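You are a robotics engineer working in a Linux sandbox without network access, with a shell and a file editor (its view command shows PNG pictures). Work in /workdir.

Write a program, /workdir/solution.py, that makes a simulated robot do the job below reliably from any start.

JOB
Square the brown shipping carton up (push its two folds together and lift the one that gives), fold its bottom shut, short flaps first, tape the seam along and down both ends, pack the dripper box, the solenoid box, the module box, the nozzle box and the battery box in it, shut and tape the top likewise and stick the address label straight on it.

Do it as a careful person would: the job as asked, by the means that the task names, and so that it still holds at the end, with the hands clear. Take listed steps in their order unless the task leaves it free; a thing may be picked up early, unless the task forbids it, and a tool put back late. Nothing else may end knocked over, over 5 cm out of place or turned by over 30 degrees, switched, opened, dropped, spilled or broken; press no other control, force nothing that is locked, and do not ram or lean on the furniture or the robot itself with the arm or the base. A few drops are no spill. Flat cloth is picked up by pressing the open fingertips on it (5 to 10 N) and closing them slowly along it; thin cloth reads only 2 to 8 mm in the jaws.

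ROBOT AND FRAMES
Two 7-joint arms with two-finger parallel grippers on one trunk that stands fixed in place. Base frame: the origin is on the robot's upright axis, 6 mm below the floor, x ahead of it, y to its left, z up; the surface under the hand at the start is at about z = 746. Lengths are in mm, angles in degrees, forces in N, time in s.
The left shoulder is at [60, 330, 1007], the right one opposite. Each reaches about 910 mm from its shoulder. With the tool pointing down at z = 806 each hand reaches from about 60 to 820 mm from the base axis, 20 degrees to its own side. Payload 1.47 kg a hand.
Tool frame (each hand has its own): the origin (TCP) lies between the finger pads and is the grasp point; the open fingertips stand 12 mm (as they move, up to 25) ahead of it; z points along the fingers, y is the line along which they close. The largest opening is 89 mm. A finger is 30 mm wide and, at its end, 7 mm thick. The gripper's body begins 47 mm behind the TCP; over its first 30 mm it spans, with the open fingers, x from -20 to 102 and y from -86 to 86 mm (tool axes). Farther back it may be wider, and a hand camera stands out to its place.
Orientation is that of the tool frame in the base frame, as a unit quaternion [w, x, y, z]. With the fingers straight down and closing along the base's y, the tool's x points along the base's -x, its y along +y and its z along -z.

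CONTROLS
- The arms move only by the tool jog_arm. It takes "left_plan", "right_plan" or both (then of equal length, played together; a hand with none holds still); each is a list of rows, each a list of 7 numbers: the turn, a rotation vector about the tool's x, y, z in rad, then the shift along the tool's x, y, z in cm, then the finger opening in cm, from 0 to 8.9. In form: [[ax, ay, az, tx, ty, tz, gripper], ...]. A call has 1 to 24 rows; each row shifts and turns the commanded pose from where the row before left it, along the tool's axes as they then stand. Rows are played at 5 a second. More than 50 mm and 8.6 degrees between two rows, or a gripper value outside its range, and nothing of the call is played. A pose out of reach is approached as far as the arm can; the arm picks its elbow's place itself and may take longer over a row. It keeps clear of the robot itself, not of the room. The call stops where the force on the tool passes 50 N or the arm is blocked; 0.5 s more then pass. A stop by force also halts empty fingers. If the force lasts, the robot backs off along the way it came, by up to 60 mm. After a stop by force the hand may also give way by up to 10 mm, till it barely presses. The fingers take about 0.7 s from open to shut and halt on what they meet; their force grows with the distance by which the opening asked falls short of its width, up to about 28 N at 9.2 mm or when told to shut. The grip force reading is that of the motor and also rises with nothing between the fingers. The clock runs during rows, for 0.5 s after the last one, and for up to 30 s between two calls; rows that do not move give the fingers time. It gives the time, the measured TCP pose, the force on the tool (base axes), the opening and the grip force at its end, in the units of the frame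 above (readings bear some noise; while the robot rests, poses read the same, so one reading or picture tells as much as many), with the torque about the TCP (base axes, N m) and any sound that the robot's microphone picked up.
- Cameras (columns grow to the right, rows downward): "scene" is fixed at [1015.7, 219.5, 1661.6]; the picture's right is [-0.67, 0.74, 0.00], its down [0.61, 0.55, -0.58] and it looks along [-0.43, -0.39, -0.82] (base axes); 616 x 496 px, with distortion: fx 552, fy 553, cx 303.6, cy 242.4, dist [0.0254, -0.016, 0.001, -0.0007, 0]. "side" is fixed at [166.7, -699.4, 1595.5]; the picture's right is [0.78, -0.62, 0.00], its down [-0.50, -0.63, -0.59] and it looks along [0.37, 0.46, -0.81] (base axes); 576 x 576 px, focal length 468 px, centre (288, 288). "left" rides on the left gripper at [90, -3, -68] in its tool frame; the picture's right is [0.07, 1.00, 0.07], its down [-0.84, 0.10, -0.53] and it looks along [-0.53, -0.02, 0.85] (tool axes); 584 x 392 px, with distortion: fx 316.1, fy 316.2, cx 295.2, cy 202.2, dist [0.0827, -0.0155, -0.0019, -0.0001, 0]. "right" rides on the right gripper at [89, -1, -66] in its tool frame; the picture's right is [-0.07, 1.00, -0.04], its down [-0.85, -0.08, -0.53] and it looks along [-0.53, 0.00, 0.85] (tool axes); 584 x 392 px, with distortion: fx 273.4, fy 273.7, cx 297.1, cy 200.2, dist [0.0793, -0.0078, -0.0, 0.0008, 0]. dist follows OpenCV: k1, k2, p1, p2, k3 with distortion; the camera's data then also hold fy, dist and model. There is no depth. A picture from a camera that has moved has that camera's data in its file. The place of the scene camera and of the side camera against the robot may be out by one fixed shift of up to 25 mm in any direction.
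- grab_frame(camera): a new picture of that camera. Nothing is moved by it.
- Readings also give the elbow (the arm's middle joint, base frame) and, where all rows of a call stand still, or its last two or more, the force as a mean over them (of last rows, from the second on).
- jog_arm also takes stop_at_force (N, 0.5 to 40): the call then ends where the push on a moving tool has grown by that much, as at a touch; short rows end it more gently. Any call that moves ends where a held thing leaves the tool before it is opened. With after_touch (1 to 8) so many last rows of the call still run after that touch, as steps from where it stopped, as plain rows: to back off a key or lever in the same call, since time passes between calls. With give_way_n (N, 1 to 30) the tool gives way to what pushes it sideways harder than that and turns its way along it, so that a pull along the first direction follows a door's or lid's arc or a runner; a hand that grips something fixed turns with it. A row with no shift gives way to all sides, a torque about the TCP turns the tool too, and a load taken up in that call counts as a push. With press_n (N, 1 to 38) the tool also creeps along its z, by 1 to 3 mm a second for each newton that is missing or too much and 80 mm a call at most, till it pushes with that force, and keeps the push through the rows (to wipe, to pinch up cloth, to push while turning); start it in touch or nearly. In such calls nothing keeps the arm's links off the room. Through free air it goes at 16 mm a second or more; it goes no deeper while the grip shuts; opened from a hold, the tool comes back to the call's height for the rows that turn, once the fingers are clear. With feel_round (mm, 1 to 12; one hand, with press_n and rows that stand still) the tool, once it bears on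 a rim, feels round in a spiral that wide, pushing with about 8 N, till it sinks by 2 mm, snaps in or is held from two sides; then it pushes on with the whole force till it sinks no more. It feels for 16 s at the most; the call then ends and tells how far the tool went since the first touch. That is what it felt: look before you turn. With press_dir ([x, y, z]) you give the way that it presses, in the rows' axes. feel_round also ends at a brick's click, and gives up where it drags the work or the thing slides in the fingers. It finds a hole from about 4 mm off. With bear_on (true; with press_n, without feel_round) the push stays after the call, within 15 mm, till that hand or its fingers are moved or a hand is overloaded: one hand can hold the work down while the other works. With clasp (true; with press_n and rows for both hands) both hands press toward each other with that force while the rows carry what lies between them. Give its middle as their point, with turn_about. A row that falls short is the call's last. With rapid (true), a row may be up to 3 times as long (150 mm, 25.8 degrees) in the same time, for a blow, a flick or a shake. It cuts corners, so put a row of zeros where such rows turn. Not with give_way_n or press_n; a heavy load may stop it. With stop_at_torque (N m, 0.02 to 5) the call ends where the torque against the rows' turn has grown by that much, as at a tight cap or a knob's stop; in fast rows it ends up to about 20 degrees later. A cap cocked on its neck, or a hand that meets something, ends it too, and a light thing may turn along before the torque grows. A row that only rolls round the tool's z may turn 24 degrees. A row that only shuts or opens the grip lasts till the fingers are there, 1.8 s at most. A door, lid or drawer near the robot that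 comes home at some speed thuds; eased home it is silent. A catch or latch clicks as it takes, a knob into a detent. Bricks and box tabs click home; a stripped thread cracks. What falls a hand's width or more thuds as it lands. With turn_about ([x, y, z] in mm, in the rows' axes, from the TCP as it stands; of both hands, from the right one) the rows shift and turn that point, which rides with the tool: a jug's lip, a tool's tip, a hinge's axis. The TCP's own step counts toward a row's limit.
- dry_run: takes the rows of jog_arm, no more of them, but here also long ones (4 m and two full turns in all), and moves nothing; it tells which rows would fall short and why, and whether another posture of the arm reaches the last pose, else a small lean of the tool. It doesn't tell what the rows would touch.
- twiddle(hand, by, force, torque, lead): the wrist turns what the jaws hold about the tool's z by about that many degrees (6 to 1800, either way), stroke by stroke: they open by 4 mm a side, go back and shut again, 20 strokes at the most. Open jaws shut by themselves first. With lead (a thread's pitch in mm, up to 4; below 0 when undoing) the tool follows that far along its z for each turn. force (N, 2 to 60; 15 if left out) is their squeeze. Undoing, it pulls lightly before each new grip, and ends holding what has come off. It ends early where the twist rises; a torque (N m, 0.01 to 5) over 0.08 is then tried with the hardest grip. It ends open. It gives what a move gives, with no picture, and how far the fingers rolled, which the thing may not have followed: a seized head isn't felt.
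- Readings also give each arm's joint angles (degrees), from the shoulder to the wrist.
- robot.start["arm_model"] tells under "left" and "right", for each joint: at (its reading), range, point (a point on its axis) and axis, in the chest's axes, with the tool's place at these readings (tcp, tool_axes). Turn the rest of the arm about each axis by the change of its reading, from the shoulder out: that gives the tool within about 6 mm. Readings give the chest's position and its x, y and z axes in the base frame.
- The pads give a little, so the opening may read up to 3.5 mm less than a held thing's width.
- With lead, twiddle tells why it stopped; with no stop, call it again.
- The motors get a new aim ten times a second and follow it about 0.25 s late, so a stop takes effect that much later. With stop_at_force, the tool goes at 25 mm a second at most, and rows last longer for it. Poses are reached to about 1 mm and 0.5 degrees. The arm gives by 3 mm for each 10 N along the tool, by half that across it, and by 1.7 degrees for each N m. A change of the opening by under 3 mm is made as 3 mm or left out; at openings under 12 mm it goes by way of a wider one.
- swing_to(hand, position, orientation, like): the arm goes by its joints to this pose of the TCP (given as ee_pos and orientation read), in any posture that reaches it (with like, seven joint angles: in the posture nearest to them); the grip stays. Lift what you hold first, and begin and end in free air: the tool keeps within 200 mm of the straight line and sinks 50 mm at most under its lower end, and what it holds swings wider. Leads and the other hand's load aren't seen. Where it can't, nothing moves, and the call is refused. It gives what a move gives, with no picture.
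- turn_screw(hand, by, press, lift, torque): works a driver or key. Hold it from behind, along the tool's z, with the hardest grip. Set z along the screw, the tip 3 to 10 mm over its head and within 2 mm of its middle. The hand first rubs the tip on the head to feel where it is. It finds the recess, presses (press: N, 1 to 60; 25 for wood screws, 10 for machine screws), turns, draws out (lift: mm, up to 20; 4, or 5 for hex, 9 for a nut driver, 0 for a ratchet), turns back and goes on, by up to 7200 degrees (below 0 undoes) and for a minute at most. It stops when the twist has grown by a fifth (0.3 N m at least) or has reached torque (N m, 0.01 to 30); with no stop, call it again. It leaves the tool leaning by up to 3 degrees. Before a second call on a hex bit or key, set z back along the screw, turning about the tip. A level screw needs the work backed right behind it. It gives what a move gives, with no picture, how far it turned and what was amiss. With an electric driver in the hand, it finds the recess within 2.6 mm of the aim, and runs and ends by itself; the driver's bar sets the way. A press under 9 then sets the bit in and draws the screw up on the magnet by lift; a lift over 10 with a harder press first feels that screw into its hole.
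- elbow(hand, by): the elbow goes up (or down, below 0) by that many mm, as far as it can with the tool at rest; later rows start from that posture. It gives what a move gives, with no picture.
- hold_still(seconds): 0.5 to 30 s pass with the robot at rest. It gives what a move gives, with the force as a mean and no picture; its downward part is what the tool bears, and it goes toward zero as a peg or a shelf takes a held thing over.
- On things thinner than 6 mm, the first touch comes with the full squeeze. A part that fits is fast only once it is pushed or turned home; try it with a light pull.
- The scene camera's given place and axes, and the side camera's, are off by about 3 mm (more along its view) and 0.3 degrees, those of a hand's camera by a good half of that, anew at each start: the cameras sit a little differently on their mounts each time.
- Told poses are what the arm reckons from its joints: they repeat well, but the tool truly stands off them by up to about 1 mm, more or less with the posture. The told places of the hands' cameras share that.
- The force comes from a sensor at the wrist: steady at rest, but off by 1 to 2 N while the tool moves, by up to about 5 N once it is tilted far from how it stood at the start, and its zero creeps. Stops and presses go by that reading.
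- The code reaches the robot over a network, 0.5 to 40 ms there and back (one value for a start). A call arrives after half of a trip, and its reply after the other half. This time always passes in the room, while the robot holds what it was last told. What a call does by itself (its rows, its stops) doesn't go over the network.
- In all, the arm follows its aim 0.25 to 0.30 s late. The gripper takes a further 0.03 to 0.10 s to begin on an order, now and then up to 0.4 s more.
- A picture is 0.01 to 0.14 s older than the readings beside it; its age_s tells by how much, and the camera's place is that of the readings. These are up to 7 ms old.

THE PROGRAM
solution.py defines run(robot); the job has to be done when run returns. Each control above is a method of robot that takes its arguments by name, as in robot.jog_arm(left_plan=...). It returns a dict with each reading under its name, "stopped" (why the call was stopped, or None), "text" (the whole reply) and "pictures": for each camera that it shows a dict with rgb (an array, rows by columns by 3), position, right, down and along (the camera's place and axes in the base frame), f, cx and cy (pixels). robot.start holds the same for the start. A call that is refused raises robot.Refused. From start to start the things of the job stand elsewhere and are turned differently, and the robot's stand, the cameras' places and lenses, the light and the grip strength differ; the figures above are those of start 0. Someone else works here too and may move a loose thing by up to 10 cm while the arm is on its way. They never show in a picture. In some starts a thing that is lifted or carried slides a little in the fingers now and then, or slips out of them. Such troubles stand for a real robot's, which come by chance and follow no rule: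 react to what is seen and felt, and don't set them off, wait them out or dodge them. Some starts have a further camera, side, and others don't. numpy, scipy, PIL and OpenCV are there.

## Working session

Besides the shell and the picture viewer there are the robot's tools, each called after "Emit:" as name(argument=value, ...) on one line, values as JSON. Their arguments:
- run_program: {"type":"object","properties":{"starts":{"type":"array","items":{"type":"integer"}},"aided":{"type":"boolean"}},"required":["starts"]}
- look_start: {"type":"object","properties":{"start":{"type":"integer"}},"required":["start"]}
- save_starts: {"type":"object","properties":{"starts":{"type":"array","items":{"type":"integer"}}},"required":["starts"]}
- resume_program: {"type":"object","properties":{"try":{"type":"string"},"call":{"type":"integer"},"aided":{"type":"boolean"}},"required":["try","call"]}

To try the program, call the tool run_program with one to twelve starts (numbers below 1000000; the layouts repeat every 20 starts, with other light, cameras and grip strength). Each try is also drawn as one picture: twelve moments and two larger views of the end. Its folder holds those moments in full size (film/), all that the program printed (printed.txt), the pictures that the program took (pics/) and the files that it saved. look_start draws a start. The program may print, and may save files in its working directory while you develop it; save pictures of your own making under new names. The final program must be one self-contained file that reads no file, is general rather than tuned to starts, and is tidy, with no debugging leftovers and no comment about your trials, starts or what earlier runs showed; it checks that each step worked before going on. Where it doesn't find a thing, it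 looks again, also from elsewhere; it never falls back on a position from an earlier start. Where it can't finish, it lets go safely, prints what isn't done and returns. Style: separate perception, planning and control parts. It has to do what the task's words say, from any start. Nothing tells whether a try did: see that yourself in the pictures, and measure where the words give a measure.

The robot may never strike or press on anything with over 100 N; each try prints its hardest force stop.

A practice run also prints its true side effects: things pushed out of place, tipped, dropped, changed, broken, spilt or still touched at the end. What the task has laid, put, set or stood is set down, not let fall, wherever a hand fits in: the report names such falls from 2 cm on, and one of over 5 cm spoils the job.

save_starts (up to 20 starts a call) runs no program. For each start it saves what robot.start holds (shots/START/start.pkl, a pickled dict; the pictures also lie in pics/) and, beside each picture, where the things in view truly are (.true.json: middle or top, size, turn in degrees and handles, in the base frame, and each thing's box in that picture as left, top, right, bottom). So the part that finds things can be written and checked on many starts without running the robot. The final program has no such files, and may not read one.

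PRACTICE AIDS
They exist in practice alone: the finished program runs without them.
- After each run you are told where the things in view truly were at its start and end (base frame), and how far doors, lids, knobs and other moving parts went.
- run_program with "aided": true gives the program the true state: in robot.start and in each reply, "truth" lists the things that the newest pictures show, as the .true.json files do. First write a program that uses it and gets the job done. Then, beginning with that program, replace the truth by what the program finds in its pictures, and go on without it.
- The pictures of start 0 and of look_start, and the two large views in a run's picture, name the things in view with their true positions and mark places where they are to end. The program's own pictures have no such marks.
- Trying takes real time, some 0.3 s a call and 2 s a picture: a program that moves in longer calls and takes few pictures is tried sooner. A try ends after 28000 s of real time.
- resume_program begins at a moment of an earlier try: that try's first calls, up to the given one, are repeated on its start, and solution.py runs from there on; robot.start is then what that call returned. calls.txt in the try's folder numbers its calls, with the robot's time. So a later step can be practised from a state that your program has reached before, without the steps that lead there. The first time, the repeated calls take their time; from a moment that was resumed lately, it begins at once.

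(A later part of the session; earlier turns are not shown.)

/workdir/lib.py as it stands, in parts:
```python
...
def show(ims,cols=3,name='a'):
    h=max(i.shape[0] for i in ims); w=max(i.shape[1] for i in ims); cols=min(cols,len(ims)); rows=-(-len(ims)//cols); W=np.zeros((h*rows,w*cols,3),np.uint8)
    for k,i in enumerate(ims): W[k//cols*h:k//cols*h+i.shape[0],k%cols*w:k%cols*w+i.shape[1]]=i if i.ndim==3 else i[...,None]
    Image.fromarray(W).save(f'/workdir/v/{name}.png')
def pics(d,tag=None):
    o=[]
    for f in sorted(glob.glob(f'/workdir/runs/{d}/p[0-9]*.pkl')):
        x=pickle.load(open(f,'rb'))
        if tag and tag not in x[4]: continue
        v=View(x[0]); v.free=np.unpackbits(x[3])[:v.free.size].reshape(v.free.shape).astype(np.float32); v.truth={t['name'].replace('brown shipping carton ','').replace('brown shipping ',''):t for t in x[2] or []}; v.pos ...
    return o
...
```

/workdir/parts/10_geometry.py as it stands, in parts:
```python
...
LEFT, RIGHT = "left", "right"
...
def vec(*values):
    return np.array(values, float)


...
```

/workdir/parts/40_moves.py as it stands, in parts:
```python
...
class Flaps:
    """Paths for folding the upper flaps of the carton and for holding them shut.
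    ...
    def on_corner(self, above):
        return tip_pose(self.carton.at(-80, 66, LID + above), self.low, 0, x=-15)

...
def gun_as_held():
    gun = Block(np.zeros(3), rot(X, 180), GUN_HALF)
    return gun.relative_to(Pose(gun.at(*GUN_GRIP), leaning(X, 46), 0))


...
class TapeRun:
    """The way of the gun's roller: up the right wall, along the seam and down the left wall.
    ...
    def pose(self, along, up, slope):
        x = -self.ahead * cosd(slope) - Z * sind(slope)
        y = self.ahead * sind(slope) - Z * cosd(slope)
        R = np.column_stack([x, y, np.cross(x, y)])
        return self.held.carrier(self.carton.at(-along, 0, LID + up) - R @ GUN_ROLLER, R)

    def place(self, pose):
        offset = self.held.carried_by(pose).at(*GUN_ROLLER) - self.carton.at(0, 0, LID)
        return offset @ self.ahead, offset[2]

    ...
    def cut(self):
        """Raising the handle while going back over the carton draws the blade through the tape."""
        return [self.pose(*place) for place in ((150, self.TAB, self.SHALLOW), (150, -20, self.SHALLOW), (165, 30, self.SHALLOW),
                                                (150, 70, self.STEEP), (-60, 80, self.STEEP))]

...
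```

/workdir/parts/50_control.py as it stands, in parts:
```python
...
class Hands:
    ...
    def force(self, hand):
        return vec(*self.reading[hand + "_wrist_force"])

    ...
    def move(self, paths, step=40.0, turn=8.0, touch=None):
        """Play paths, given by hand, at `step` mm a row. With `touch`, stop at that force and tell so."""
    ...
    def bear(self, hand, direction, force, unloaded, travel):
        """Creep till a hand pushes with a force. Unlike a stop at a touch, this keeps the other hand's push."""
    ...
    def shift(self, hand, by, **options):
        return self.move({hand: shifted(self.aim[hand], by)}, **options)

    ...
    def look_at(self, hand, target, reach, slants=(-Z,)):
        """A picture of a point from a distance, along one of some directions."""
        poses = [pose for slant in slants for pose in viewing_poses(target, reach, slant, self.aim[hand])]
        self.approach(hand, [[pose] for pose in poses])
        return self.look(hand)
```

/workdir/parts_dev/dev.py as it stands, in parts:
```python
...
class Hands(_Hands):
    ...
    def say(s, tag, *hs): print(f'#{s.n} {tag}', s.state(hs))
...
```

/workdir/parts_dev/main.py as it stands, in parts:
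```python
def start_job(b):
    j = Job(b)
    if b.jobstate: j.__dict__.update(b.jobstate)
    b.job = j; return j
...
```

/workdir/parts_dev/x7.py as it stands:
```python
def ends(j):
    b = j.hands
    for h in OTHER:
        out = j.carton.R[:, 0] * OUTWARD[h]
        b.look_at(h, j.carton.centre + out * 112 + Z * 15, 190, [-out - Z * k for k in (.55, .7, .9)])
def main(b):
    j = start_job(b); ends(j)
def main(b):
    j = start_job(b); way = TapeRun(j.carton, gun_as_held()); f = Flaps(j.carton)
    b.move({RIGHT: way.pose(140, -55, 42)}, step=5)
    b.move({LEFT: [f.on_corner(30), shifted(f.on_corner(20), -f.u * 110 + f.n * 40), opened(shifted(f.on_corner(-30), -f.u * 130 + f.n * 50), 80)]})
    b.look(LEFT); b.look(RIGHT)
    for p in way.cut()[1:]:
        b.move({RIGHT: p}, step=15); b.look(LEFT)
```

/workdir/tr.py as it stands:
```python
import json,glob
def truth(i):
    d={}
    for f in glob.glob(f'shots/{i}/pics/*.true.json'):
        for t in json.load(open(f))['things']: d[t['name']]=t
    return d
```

View /workdir/v/a.png

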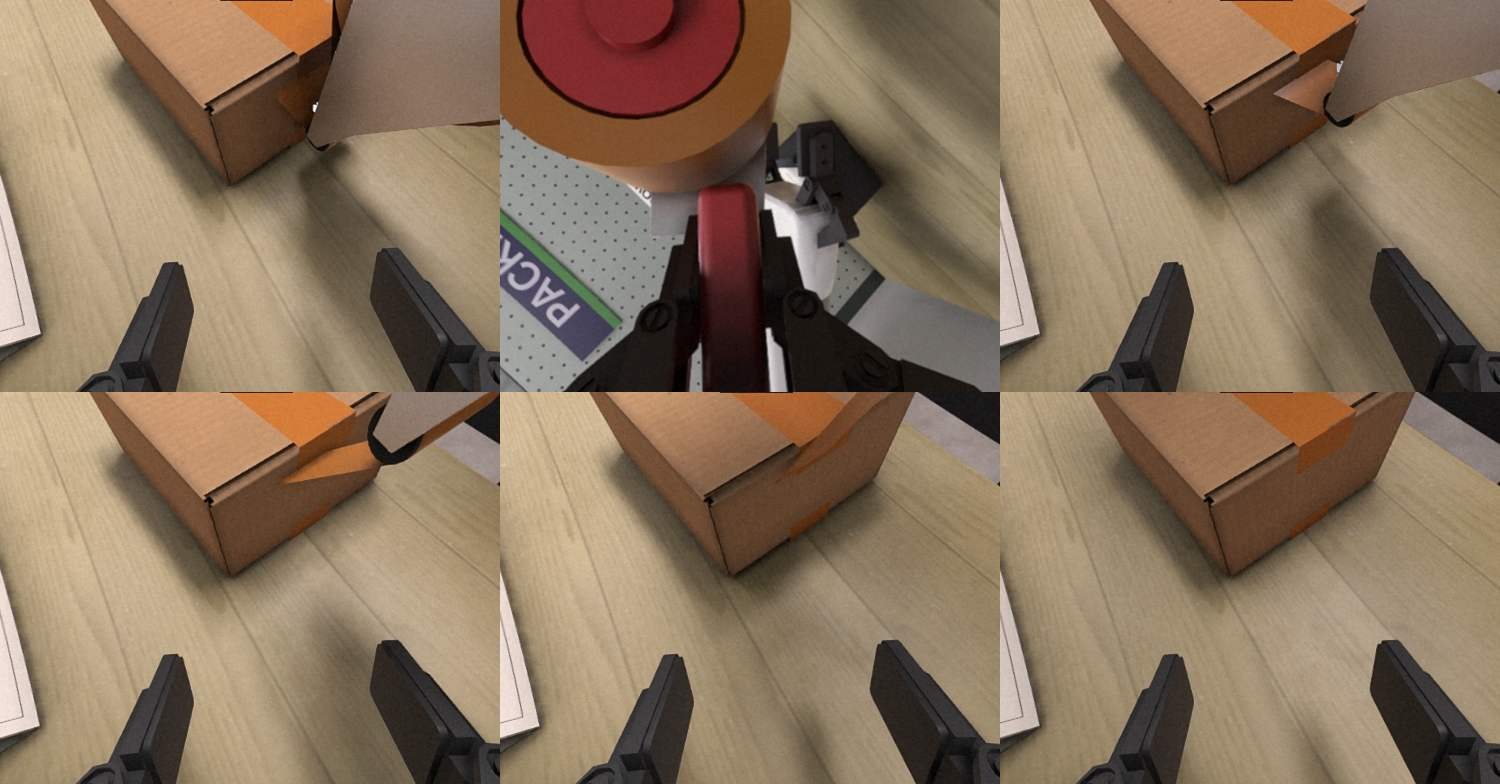

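```bash
cd /workdir && cat >> parts_dev/x7.py <<'E'
def main(b):
    j = start_job(b); way = TapeRun(j.carton, gun_as_held()); f = Flaps(j.carton)
    b.bear(LEFT, -Z, 22, j.unloaded[LEFT], 12)
    b.move({RIGHT: way.pose(121, -18, 42)}, step=8)
    b.bear(RIGHT, -way.ahead, 7.5, vec(-.2, -.3, -5), 12); b.say('in', LEFT, RIGHT)
    for i in range(4):
        b.shift(RIGHT, -Z * 10, step=5); print(np.round(way.place(b.pose(RIGHT)), 1), b.force(RIGHT))
    b.move({RIGHT: way.cut()}, step=20); b.move({LEFT: f.on_corner(90)})
    out = -f.u; b.look_at(LEFT, j.carton.centre + out * 112 + Z * 15, 190, [-out - Z * k for k in (.7, .9)])
E
./b "aided x7" 036_start2 325
```

```text
(no output)
```

Emit:
resume_program(try="036_start2", call=325)

```text
start 2: the program ran to its end; ended at 620 s after 17 calls; force stops 0; side effects: pk module broken; pk gun is still touched; picture: runs/040_start2/film.png
truly, at the start (base frame, mm): brown shipping carton middle [443.0, -189.0, 732.0], turned -88.0 degrees; dripper box middle [364.0, 100.0, 750.0], turned -92.0 degrees; brown shipping carton inside top [403.0, -190.0, 824.0], turned -88.0 degrees; solenoid box middle [390.0, 282.0, 752.0], turned 84.0 degrees; module box middle [434.0, 75.0, 747.0], turned 68.0 degrees; nozzle box middle [558.0, 97.0, 745.0], turned -40.0 degrees; battery box middle [467.0, 176.0, 741.0], turned 158.0 degrees; address label middle [687.0, 145.0, 806.0], turned -102.0 degrees; brown shipping carton left bottom flap middle [354.0, -172.0, 739.0], turned to 0.0 degrees (shut 90.0, open 0.0); brown shipping carton left wall middle [442.0, -169.0, 739.0], turned to 2.0 degrees (shut 90.0, open 0.0); brown shipping carton front bottom flap middle [351.0, -193.0, 732.0], turned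 to 0.0 degrees (shut 90.0, open 0.0); label feeder middle [712.0, 140.0, 768.0], turned -102.0 degrees; brown shipping carton left top flap middle [529.0, -165.0, 739.0], turned to 0.0 degrees (shut 90.0, open 0.0); brown shipping carton front top flap middle [534.0, -185.0, 732.0], turned to 0.0 degrees (shut 90.0, open 0.0); brown shipping carton back bottom flap middle [359.0, -372.0, 742.0], turned to 0.0 degrees (shut 90.0, open 0.0); brown shipping carton back wall middle [450.0, -369.0, 742.0], turned to 178.0 degrees (shut 90.0, open 0.0)
truly, at the end (base frame, mm): brown shipping carton middle [574.0, -151.0, 778.0], turned -81.0 degrees; address label middle [687.0, 145.0, 806.0], turned -102.0 degrees; red tape gun middle [499.0, -262.0, 1053.0], turned -88.0 degrees; brown shipping carton left wall middle [465.0, -57.0, 778.0], turned to 89.5 degrees (shut 90.0, open 0.0); brown shipping carton left top flap middle [473.0, -102.0, 820.0], turned to 90.0 degrees (shut 90.0, open 0.0); brown shipping carton left bottom flap middle [473.0, -102.0, 736.0], turned to 89.7 degrees (shut 90.0, open 0.0); brown shipping carton front top flap middle [529.0, -159.0, 823.0], turned to 90.2 degrees (shut 90.0, open 0.0); brown shipping carton back top flap middle [438.0, -176.0, 823.0], turned to 90.2 degrees (shut 90.0, open 0.0); brown shipping carton back wall middle [393.0, -183.0, 778.0], turned to 90.5 degrees (shut 90.0, open 0.0); label feeder middle [712.0, 140.0, 768.0], turned -102.0 degrees; brown shipping carton right top flap middle [495.0, -233.0, 820.0], turned to 90.0 degrees (shut 90.0, open 0.0); brown shipping carton right wall middle [502.0, -278.0, 778.0], turned to 89.5 degrees (shut 90.0, open 0.0); leaflet middle [834.0, -196.0, 863.0],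 turned -84.0 degrees
truly, parts that move: brown shipping carton left bottom flap turns from 90 (shut) to 0 (open) degrees: 0 at the start, 0 to 89.7 on the way, 89.7 at the end; brown shipping carton left wall turns from 90 (shut) to 0 (open) degrees: 2 at the start, 2 to 89.5 on the way, 89.5 at the end; brown shipping carton front bottom flap turns from 90 (shut) to 0 (open) degrees: 0 at the start, 0 to 0 on the way, 0 at the end; brown shipping carton left top flap turns from 90 (shut) to 0 (open) degrees: 0 at the start, 0 to 90 on the way, 90 at the end; brown shipping carton front top flap turns from 90 (shut) to 0 (open) degrees: 0 at the start, 0 to 90.2 on the way, 90.2 at the end; brown shipping carton back bottom flap turns from 90 (shut) to 0 (open) degrees: 0 at the start, 0 to 0 on the way, 0 at the end; brown shipping carton back wall turns from 90 (shut) to 0 (open) degrees: 178 at the start, 90.5 to 178 on the way, 90.5 at the end; brown shipping carton back top flap turns from 90 (shut) to 0 (open) degrees: 90.2 at the start, 90.2 to 90.2 on the way, 90.2 at the end
#331 in | l [541.7 -65.1 850.5] F[-4.3  1.4 18.3] w0.0 | r [441.8  76.6 968.8] F[-2.4  6.1 -3.5] w21.8
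#332 {'heard': 'rip'}
[122.6 -31.1] [-1.8  6.3 -3.5]
[122.5 -41.5] [-1.8  6.1 -3.5]
#334 {'heard': 'rip, snap, rip'}
[122.5 -51.2] [-1.8  6.4 -3. ]
[122.7 -61.8] [-1.9  6.2 -3.7]
#336 {'heard': 'snap'}
#339 swing posture off by 5
#342 end, real 42s cpu 1s
```

```bash
cd /workdir && python3 - <<'E'
from lib import *
show([v.rgb for v in pics('040_start2')],3)
E
```

```text
(no output)
```

View /workdir/v/a.png

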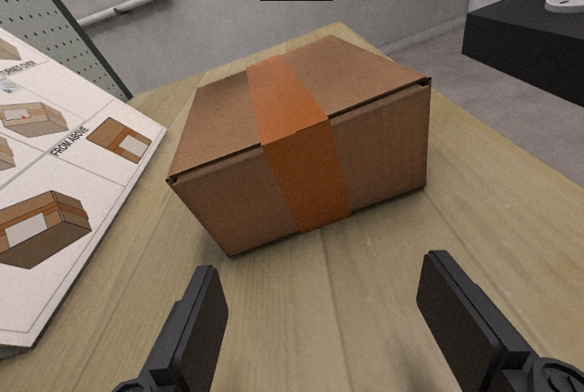

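```bash
cd /workdir; cat >> parts_dev/x7.py <<'E'
def main(b):
    j = start_job(b); way = TapeRun(j.carton, gun_as_held()); f = Flaps(j.carton)
    for d in (-7, -7, -7, 7, 7, 7, 3, 2, 2, 2, 2, 7, 7, -7, -7, -7, -7):
        b.shift(RIGHT, Z * d, step=4); print(round(way.place(b.pose(RIGHT))[1], 1), end=' ')
E
./b "aided x7" 036_start2 310; python3 - <<'E'
from lib import *
v=pics('040_start2')[0]; w=[v for v in pics('036_start2') if '0336' in v.file][0]
show([cv2.resize(v.rgb[170:320,0:150],None,fx=4,fy=4,interpolation=cv2.INTER_CUBIC),cv2.resize(np.rot90(w.rgb[90:290,0:200],-1),None,fx=3,fy=3,interpolation=cv2.INTER_CUBIC)],3)
E
```

```text
(no output)
```

Emit:
resume_program(try="036_start2", call=310)

```text
start 2: the program ran to its end; ended at 584 s after 17 calls; force stops 0; side effects: pk module broken; pk carton back top is still touched; pk carton front top is still touched; pk gun is still touched; picture: runs/041_start2/film.png
truly, at the start (base frame, mm): brown shipping carton middle [443.0, -189.0, 732.0], turned -88.0 degrees; dripper box middle [364.0, 100.0, 750.0], turned -92.0 degrees; brown shipping carton inside top [403.0, -190.0, 824.0], turned -88.0 degrees; solenoid box middle [390.0, 282.0, 752.0], turned 84.0 degrees; module box middle [434.0, 75.0, 747.0], turned 68.0 degrees; nozzle box middle [558.0, 97.0, 745.0], turned -40.0 degrees; battery box middle [467.0, 176.0, 741.0], turned 158.0 degrees; address label middle [687.0, 145.0, 806.0], turned -102.0 degrees; brown shipping carton left bottom flap middle [354.0, -172.0, 739.0], turned to 0.0 degrees (shut 90.0, open 0.0); brown shipping carton left wall middle [442.0, -169.0, 739.0], turned to 2.0 degrees (shut 90.0, open 0.0); brown shipping carton front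 bottom flap middle [351.0, -193.0, 732.0], turned to 0.0 degrees (shut 90.0, open 0.0); label feeder middle [712.0, 140.0, 768.0], turned -102.0 degrees; brown shipping carton left top flap middle [529.0, -165.0, 739.0], turned to 0.0 degrees (shut 90.0, open 0.0); brown shipping carton front top flap middle [534.0, -185.0, 732.0], turned to 0.0 degrees (shut 90.0, open 0.0); brown shipping carton back bottom flap middle [359.0, -372.0, 742.0], turned to 0.0 degrees (shut 90.0, open 0.0); brown shipping carton back wall middle [450.0, -369.0, 742.0], turned to 178.0 degrees (shut 90.0, open 0.0)
truly, at the end (base frame, mm): brown shipping carton middle [573.0, -150.0, 778.0], turned -81.0 degrees; dripper box middle [490.0, -213.0, 757.0], turned -81.0 degrees; address label middle [687.0, 145.0, 806.0], turned -102.0 degrees; brown shipping carton left top flap middle [472.0, -100.0, 820.0], turned to 90.0 degrees (shut 90.0, open 0.0); brown shipping carton left wall middle [464.0, -55.0, 778.0], turned to 89.5 degrees (shut 90.0, open 0.0); red tape gun middle [507.0, -322.0, 917.0], turned -87.0 degrees; brown shipping carton front top flap middle [528.0, -157.0, 823.0], turned to 90.3 degrees (shut 90.0, open 0.0); brown shipping carton back top flap middle [437.0, -174.0, 823.0], turned to 90.3 degrees (shut 90.0, open 0.0); brown shipping carton back wall middle [392.0, -181.0, 778.0], turned to 90.5 degrees (shut 90.0, open 0.0); brown shipping carton right top flap middle [493.0, -231.0, 820.0], turned to 90.0 degrees (shut 90.0, open 0.0); brown shipping carton right wall middle [501.0, -276.0, 778.0], turned to 89.5 degrees (shut 90.0, open 0.0); label feeder middle [712.0, 140.0, 768.0], turned -102.0 degrees; leaflet middle [834.0, -196.0, 863.0], turned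 -84.0 degrees
truly, parts that move: brown shipping carton left bottom flap turns from 90 (shut) to 0 (open) degrees: 0 at the start, 0 to 0 on the way, 0 at the end; brown shipping carton left wall turns from 90 (shut) to 0 (open) degrees: 2 at the start, 2 to 89.5 on the way, 89.5 at the end; brown shipping carton front bottom flap turns from 90 (shut) to 0 (open) degrees: 0 at the start, 0 to 0 on the way, 0 at the end; brown shipping carton left top flap turns from 90 (shut) to 0 (open) degrees: 0 at the start, 0 to 90 on the way, 90 at the end; brown shipping carton front top flap turns from 90 (shut) to 0 (open) degrees: 0 at the start, 0 to 90.3 on the way, 90.3 at the end; brown shipping carton back bottom flap turns from 90 (shut) to 0 (open) degrees: 0 at the start, 0 to 0 on the way, 0 at the end; brown shipping carton back wall turns from 90 (shut) to 0 (open) degrees: 178 at the start, 90.5 to 178 on the way, 90.5 at the end; brown shipping carton back top flap turns from 90 (shut) to 0 (open) degrees: 90.3 at the start, 90.3 to 90.3 on the way, 90.3 at the end
#311 {'heard': 'rip'}
-63.2 -69.3 -75.9 -70.4 -63.4 -56.3 -53.3 -51.6 -49.6 -47.7 -45.8 -38.4 -31.2 #324 {'heard': 'snap, rip'}
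-37.8 -45.3 -51.7 -58.5 #327 end, real 29s cpu 1s
```

View /workdir/v/a.png

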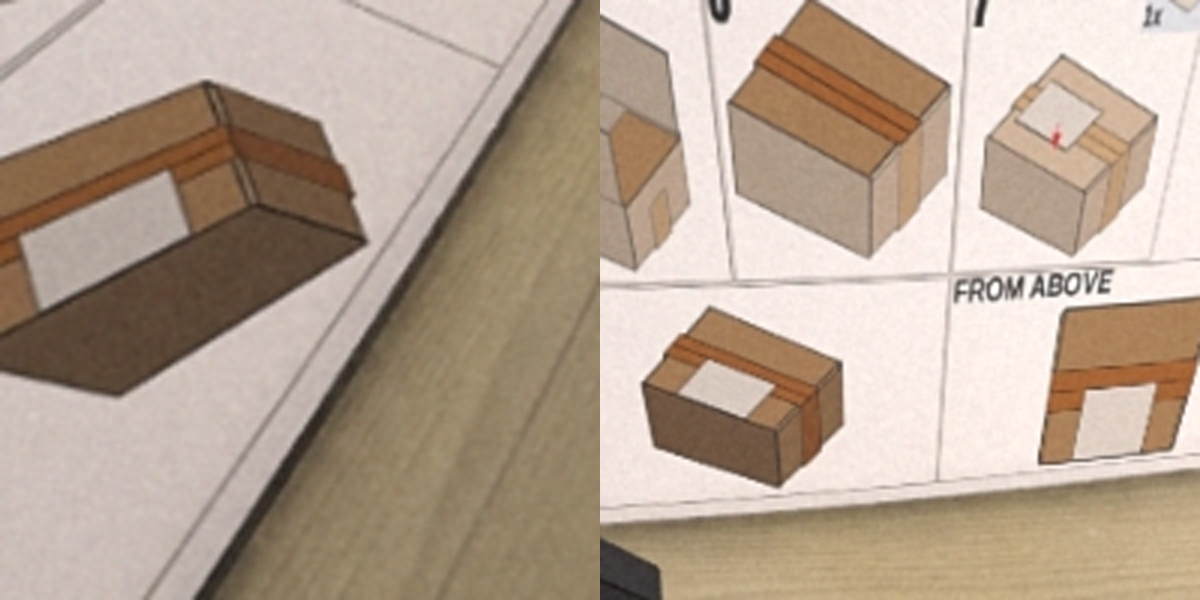

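```bash
cd /workdir && ls && wc -l parts/* parts_dev/* && cat b mk m p
```

```text
__pycache__
b
hist.py
lib.py
m
mk
mkscenes.py
mock.py
mont.py
ortho.py
p
parts
parts_dev
pics
runs
scenes
shots
solution.py
src
start0
t_survey.py
tr.py
v
   207 parts/10_geometry.py
    97 parts/20_perception.py
   184 parts/22_things.py
    75 parts/24_carton.py
   234 parts/30_planning.py
   357 parts/40_moves.py
   206 parts/50_control.py
   300 parts/60_job.py
    26 parts_dev/aided.py
   119 parts_dev/dev.py
    10 parts_dev/main.py
    23 parts_dev/mockjob.py
    10 parts_dev/s1.py
    57 parts_dev/x1.py
    10 parts_dev/x2.py
    17 parts_dev/x3.py
    25 parts_dev/x4.py
    18 parts_dev/x5.py
    19 parts_dev/x6.py
    27 parts_dev/x7.py
  2021 total
#!/bin/bash
# [UNTIL=word] ./b "devfile ..." [try call]
( cat parts/*.py; echo "RESUME = ('$2', ${3:-0}); UNTIL = '$UNTIL'"; cat parts_dev/dev.py parts_dev/main.py; for f in $1; do cat parts_dev/$f.py; done ) > solution.py; python3 -m py_compile solution.py
#!/bin/bash
# mk k... : mock scenes, brief
for k in "$@"; do ( python3 mock.py $k > /tmp/mk$k.txt 2>&1 ) & [ $(jobs -r | wc -l) -ge 2 ] && wait -n; done; wait
for k in "$@"; do echo "--- $k $(grep '^place' /tmp/mk$k.txt) $(grep '^==' /tmp/mk$k.txt | tail -1)"; grep -v '^  \|^Trace\|^==\|^place\|^$\| end, real' /tmp/mk$k.txt | tail -${N:-3} | cut -c1-240; done
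#!/bin/bash
# m [cols] [scale] [glob] : montage of newest run's pics (non-start)
R=${RUN:-$(ls -d runs/* | sort -V | tail -1)}
python3 mont.py v/a.png ${1:-3} ${2:-1} $(ls $R/pics/*.png | grep -v '/000_' | grep -E "${3:-.}" | tail -${4:-99})
#!/bin/bash
R=${RUN:-$(ls -d runs/* | sort -V | tail -1)}
cut -c1-${1:-200} $R/printed.txt
```

```bash
cd /workdir && cat parts/10_geometry.py parts/20_perception.py
```

```text
"""Erect, pack, tape and label a shipping carton with two arms.

The file has five parts: geometry, perception, planning, control and the job itself.
Lengths are in mm, angles in degrees and forces in N, all in the robot's base frame.
"""
import copy
import itertools
import math
from collections import namedtuple
from functools import partial

import cv2
import numpy as np
from scipy import ndimage, optimize
from scipy.spatial import distance
from scipy.spatial.transform import Rotation

# ======================================================================================
# GEOMETRY
# ======================================================================================

LEFT, RIGHT = "left", "right"
OTHER = {LEFT: RIGHT, RIGHT: LEFT}
OUTWARD = {LEFT: -1, RIGHT: 1}
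X, Y, Z = np.eye(3)
WIDE = 89.0

Pose = namedtuple("Pose", "p R g")
Pose.__doc__ = "Place of the TCP, axes of the tool (columns) and finger opening."


class Failed(Exception):
    """A step of the job cannot be done or did not work."""


def score_of(pair):
    return pair[0]


def vec(*values):
    return np.array(values, float)


def norm(v):
    return float(np.linalg.norm(v))


def unit(v):
    return np.asarray(v, float) / norm(v)


def sind(angle):
    return math.sin(math.radians(angle))


def cosd(angle):
    return math.cos(math.radians(angle))


def heading(yaw):
    return vec(cosd(yaw), sind(yaw), 0)


def yaw_of(v):
    return math.degrees(math.atan2(v[1], v[0]))


def wrap(angle, period=360.0):
    return (angle + period / 2) % period - period / 2


def at_height(p, z):
    return vec(p[0], p[1], z)


def rot(axis, angle):
    return Rotation.from_rotvec(unit(axis) * math.radians(angle)).as_matrix()


def frame(z, x):
    """Axes with the given z and with x as near to the given one as can be."""
    z = unit(z)
    x = unit(x - z * np.dot(x, z))
    return np.column_stack([x, np.cross(z, x), z])


def angle_between(Ra, Rb):
    return math.degrees(Rotation.from_matrix(Ra.T @ Rb).magnitude())


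def shifted(pose, by):
    return pose._replace(p=pose.p + by)


def opened(pose, opening):
    return pose._replace(g=opening)


def turned(pose, R, about):
    return Pose(about + R @ (pose.p - about), R @ pose.R, pose.g)


def tip_reach(opening):
    """How far the fingertips stand ahead of the TCP; they swing on 55 mm links."""
    return math.sqrt(55.0 ** 2 - (opening / 2 - 9.5) ** 2) - 29.6


def tip_pose(point, R, opening=0.0, x=0.0, y=0.0):
    """The pose that brings the spot (x, y) of the plane of the fingertips to a point."""
    return Pose(point - R @ vec(x, y, tip_reach(opening)), R, opening)


def touching(point, normal, R, opening=0.0):
    """The pose in which the fingertips touch a plane, their middle right over a point of it."""
    proud = np.abs(normal @ R[:, :2]) @ vec(15, opening / 2 + 7)
    return tip_pose(point + normal * proud, R, opening)


def densify(starts, paths, step, turn):
    """Cut the paths of one or two hands into equally many rows that are short enough."""
    rows = {hand: [] for hand in paths}
    last = dict(starts)
    for i in range(max(map(len, paths.values()))):
        goal = {hand: path[min(i, len(path) - 1)] for hand, path in paths.items()}
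        count = max(1, *(math.ceil(max(norm(goal[h].p - last[h].p) / step,
                                       angle_between(last[h].R, goal[h].R) / turn) - 1e-6) for h in paths))
        for hand in paths:
            a, b = last[hand], goal[hand]
            twist = Rotation.from_matrix(a.R.T @ b.R).as_rotvec()
            for t in np.arange(1, count + 1) / count:
                rows[hand].append(Pose(a.p + (b.p - a.p) * t, a.R @ Rotation.from_rotvec(twist * t).as_matrix(), b.g))
        last = goal
    return rows


class Block(namedtuple("Block", "centre R half")):
    """A cuboid: its middle, its axes (columns) and half of its size along each."""

    def distance(self, points):
        beyond = np.abs((points - self.centre) @ self.R) - self.half
        return np.linalg.norm(np.maximum(beyond, 0), axis=-1) + np.minimum(beyond.max(-1), 0)

    def corners(self):
        return self.centre + np.array(list(itertools.product((-1, 1), repeat=3))) * self.half @ self.R.T

    def points(self, pitch):
        ticks = [np.linspace(-h, h, 1 + math.ceil(2 * h / pitch)) for h in self.half]
        return self.centre + np.array(list(itertools.product(*ticks))) @ self.R.T

    @property
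    def yaw(self):
        return yaw_of(self.R[:, 0])

    def at(self, x, y, z):
        return self.centre + self.R @ vec(x, y, z)

    def relative_to(self, pose):
        return Block(pose.R.T @ (self.centre - pose.p), pose.R.T @ self.R, self.half)

    def carried_by(self, pose):
        return Block(pose.p + pose.R @ self.centre, pose.R @ self.R, self.half)

    def carrier(self, centre, R, opening=0.0):
        """For a block given in the tool's frame, the pose that brings it to a place."""
        return Pose(centre - R @ self.R.T @ self.centre, R @ self.R.T, opening)


def spanning(x, y, z, origin=np.zeros(3), R=np.eye(3)):
    """The block that covers three ranges of a frame."""
    ranges = np.array([x, y, z], float)
    return Block(origin + R @ ranges.mean(1), R, np.abs(ranges[:, 1] - ranges[:, 0]) / 2)


def hand_blocks(opening):
    """The gripper in the tool's frame: tips, fingers, knuckles, then body, plug, camera and wrist."""
    tip, inner, outer = tip_reach(opening), opening / 2, 52 + 0.38 * opening
    jaws = [spanning((-15, 15), (side * inner, side * y), z)
            for y, z in ((inner + 7, (tip - 9, tip)), (inner + 13, (-47, tip - 9)), (outer, (-80, -33 - opening * .2)))
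            for side in (-1, 1)]
    return jaws + [spanning((-23, 23), (-51, 51), (-155, -47)), spanning((-57, 37), (-20, 20), (-119, -83)),
                   spanning((73, 110), (-13, 13), (-100, -66)), spanning((-38, 38), (-38, 38), (-295, -119))]


# The carton's frame lies in the middle of its four walls: x along the seam, from left to right, z up.
END, SIDE, LID = 112.0, 92.0, 48.0
FLAP, SHORT_HINGE, LONG_HINGE = 90.0, 42.0, 46.0
LYING, STANDING, UPRIGHT = 93.0, 137.0, 49.0
FLAT_HALF = vec(201, 137, 6)

# The tape gun's frame, as it lies: x along the handle toward the roller, z down.
GUN_HALF, GUN_GRIP, GUN_ROLL, GUN_ROLLER = vec(154, 63, 29), vec(-58, 16.5, 0), vec(38, -9, 0), vec(143, 52, 0)

# The label's x runs from its free end toward the back of the feeder.
LABEL_HALF, FEEDER_HALF = vec(57, 45.5, 0.2), vec(59, 60, 37.5)

BOX_SIZES = {"dripper": vec(80, 50, 40), "solenoid": vec(75, 44, 44), "module": vec(70, 45, 34),
             "nozzle": vec(65, 42, 30), "battery": vec(60, 54, 22)}


def placed(point, z, yaw, half):
    return Block(at_height(point, z), rot(Z, yaw), half)


def carton_at(point, z, yaw):
    return placed(point, z, yaw, vec(END + 2, SIDE + 2, LID))


# ======================================================================================
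# PERCEPTION
# ======================================================================================

def sample_pixels(image, pixels):
    flat = pixels.astype(np.float32).reshape(-1, 2)
    values = cv2.remap(image, np.pad(flat, ((0, -len(flat) % 1024), (0, 0))).reshape(-1, 1024, 2), None, cv2.INTER_LINEAR)
    return values.reshape((-1,) + image.shape[2:])[:len(flat)].reshape(pixels.shape[:-1] + image.shape[2:])


class View:
    """One picture together with the camera that took it."""

    def __init__(self, picture):
        self.rgb = np.asarray(picture["rgb"])
        self.position = vec(*picture["position"])
        self.axes = np.array([picture["right"], picture["down"], picture["along"]], float)
        self.K = np.array([[picture["f"], 0, picture["cx"]],
                           [0, picture.get("fy", picture["f"]), picture["cy"]], [0, 0, 1.]])
        self.distortion = vec(*picture.get("dist", np.zeros(5)))
        red, green, blue = np.log(cv2.GaussianBlur(self.rgb.astype(np.float32), (0, 0), 0.7) + 8).transpose(2, 0, 1)
        self.tones = np.dstack([(red + green + blue) / 3, red - green, green - blue])
        self.free = np.pad(np.ones((self.rgb.shape[0] - 4, self.rgb.shape[1] - 4), np.float32), 2)
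        self.masks = None

    def depth(self, points):
        return (points - self.position) @ self.axes[2]

    def project(self, points):
        local = (np.asarray(points, float) - self.position) @ self.axes.T
        depth = np.maximum(local[..., 2], 1e-3)
        x, y = local[..., 0] / depth, local[..., 1] / depth
        r2 = np.minimum(x * x + y * y, 2.5)
        k1, k2, p1, p2, k3 = self.distortion
        gain = 1 + r2 * (k1 + r2 * (k2 + r2 * k3))
        x, y = np.clip(x, -9, 9), np.clip(y, -9, 9)
        return np.stack([self.K[0, 0] * (x * gain + 2 * p1 * x * y + p2 * (r2 + 2 * x * x)) + self.K[0, 2],
                         self.K[1, 1] * (y * gain + p1 * (r2 + 2 * y * y) + 2 * p2 * x * y) + self.K[1, 2]], -1)

    def rays(self, pixels):
        flat = cv2.undistortPoints(np.asarray(pixels, float).reshape(-1, 1, 2), self.K, self.distortion).reshape(-1, 2)
        return np.column_stack([flat, np.ones(len(flat))]) @ self.axes

    def on_level(self, pixels, z):
        rays = self.rays(pixels)
        return self.position + rays * ((z - self.position[2]) / rays[:, 2:])

    def sample(self, points, image):
        """An image of the picture's size at an array of points."""
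        return sample_pixels(image, self.project(points))

    def sees(self, points):
        return self.sample(points, self.free) > 0.99

    def cover(self, blocks):
        """Mark what some blocks hide."""
        for block in blocks:
            points = block._replace(half=block.half + 2).points(25)
            points = points[self.depth(points) > 25]
            if len(points) > 2:
                cv2.fillConvexPoly(self.free, cv2.convexHull(self.project(points).astype(np.int32)), 0)


def level_grid(origin, yaw, along, across):
    """Points on the level of the origin, by their distances along a heading and to its left."""
    return origin + np.asarray(along)[:, None, None] * heading(yaw) + np.asarray(across)[None, :, None] * heading(yaw + 90)


Edge = namedtuple("Edge", "yaw distance")


def bench_edge(views, level, yaws, distances):
    """The line, by its outward heading and its distance from the robot, past which warm wood gives way to grey."""
    found = []
    for yaw in yaws:
        grid = level_grid(Z * level, yaw, distances, np.arange(-1000, 1000, 16))
        total = np.zeros(len(distances) - 3)
        for view in views:
            warmth, seen = view.sample(grid, view.tones)[..., 1:].sum(-1), view.sees(grid)
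            beyond = np.maximum.accumulate(np.where(seen, warmth, -1)[::-1])[::-1]
            total += (np.clip(warmth[:-3] - beyond[3:], 0, 0.15) * (seen[:-3] & seen[3:] & (beyond[3:] < 0.3))).sum(1)
        total = ndimage.uniform_filter1d(total, 3)
        found.append((total.max(), Edge(yaw, distances[total.argmax():][:4].mean())))
    strength, edge = max(found)
    if strength < 0.8:
        raise Failed("an edge of the bench is not to be seen")
    return edge


def find_bench(views, level):
    """The bench, from its left end and its front edge."""
    end = bench_edge(views, level, np.arange(56, 125.), np.arange(250, 1000, 4.))
    front = bench_edge(views, level, end.yaw + np.arange(85, 96.), np.arange(-560, -120, 4.))
    return spanning((-front.distance, 730 - front.distance), (end.distance - 1400, end.distance), (level - 100, level),
                    R=rot(Z, front.yaw - 180))
```

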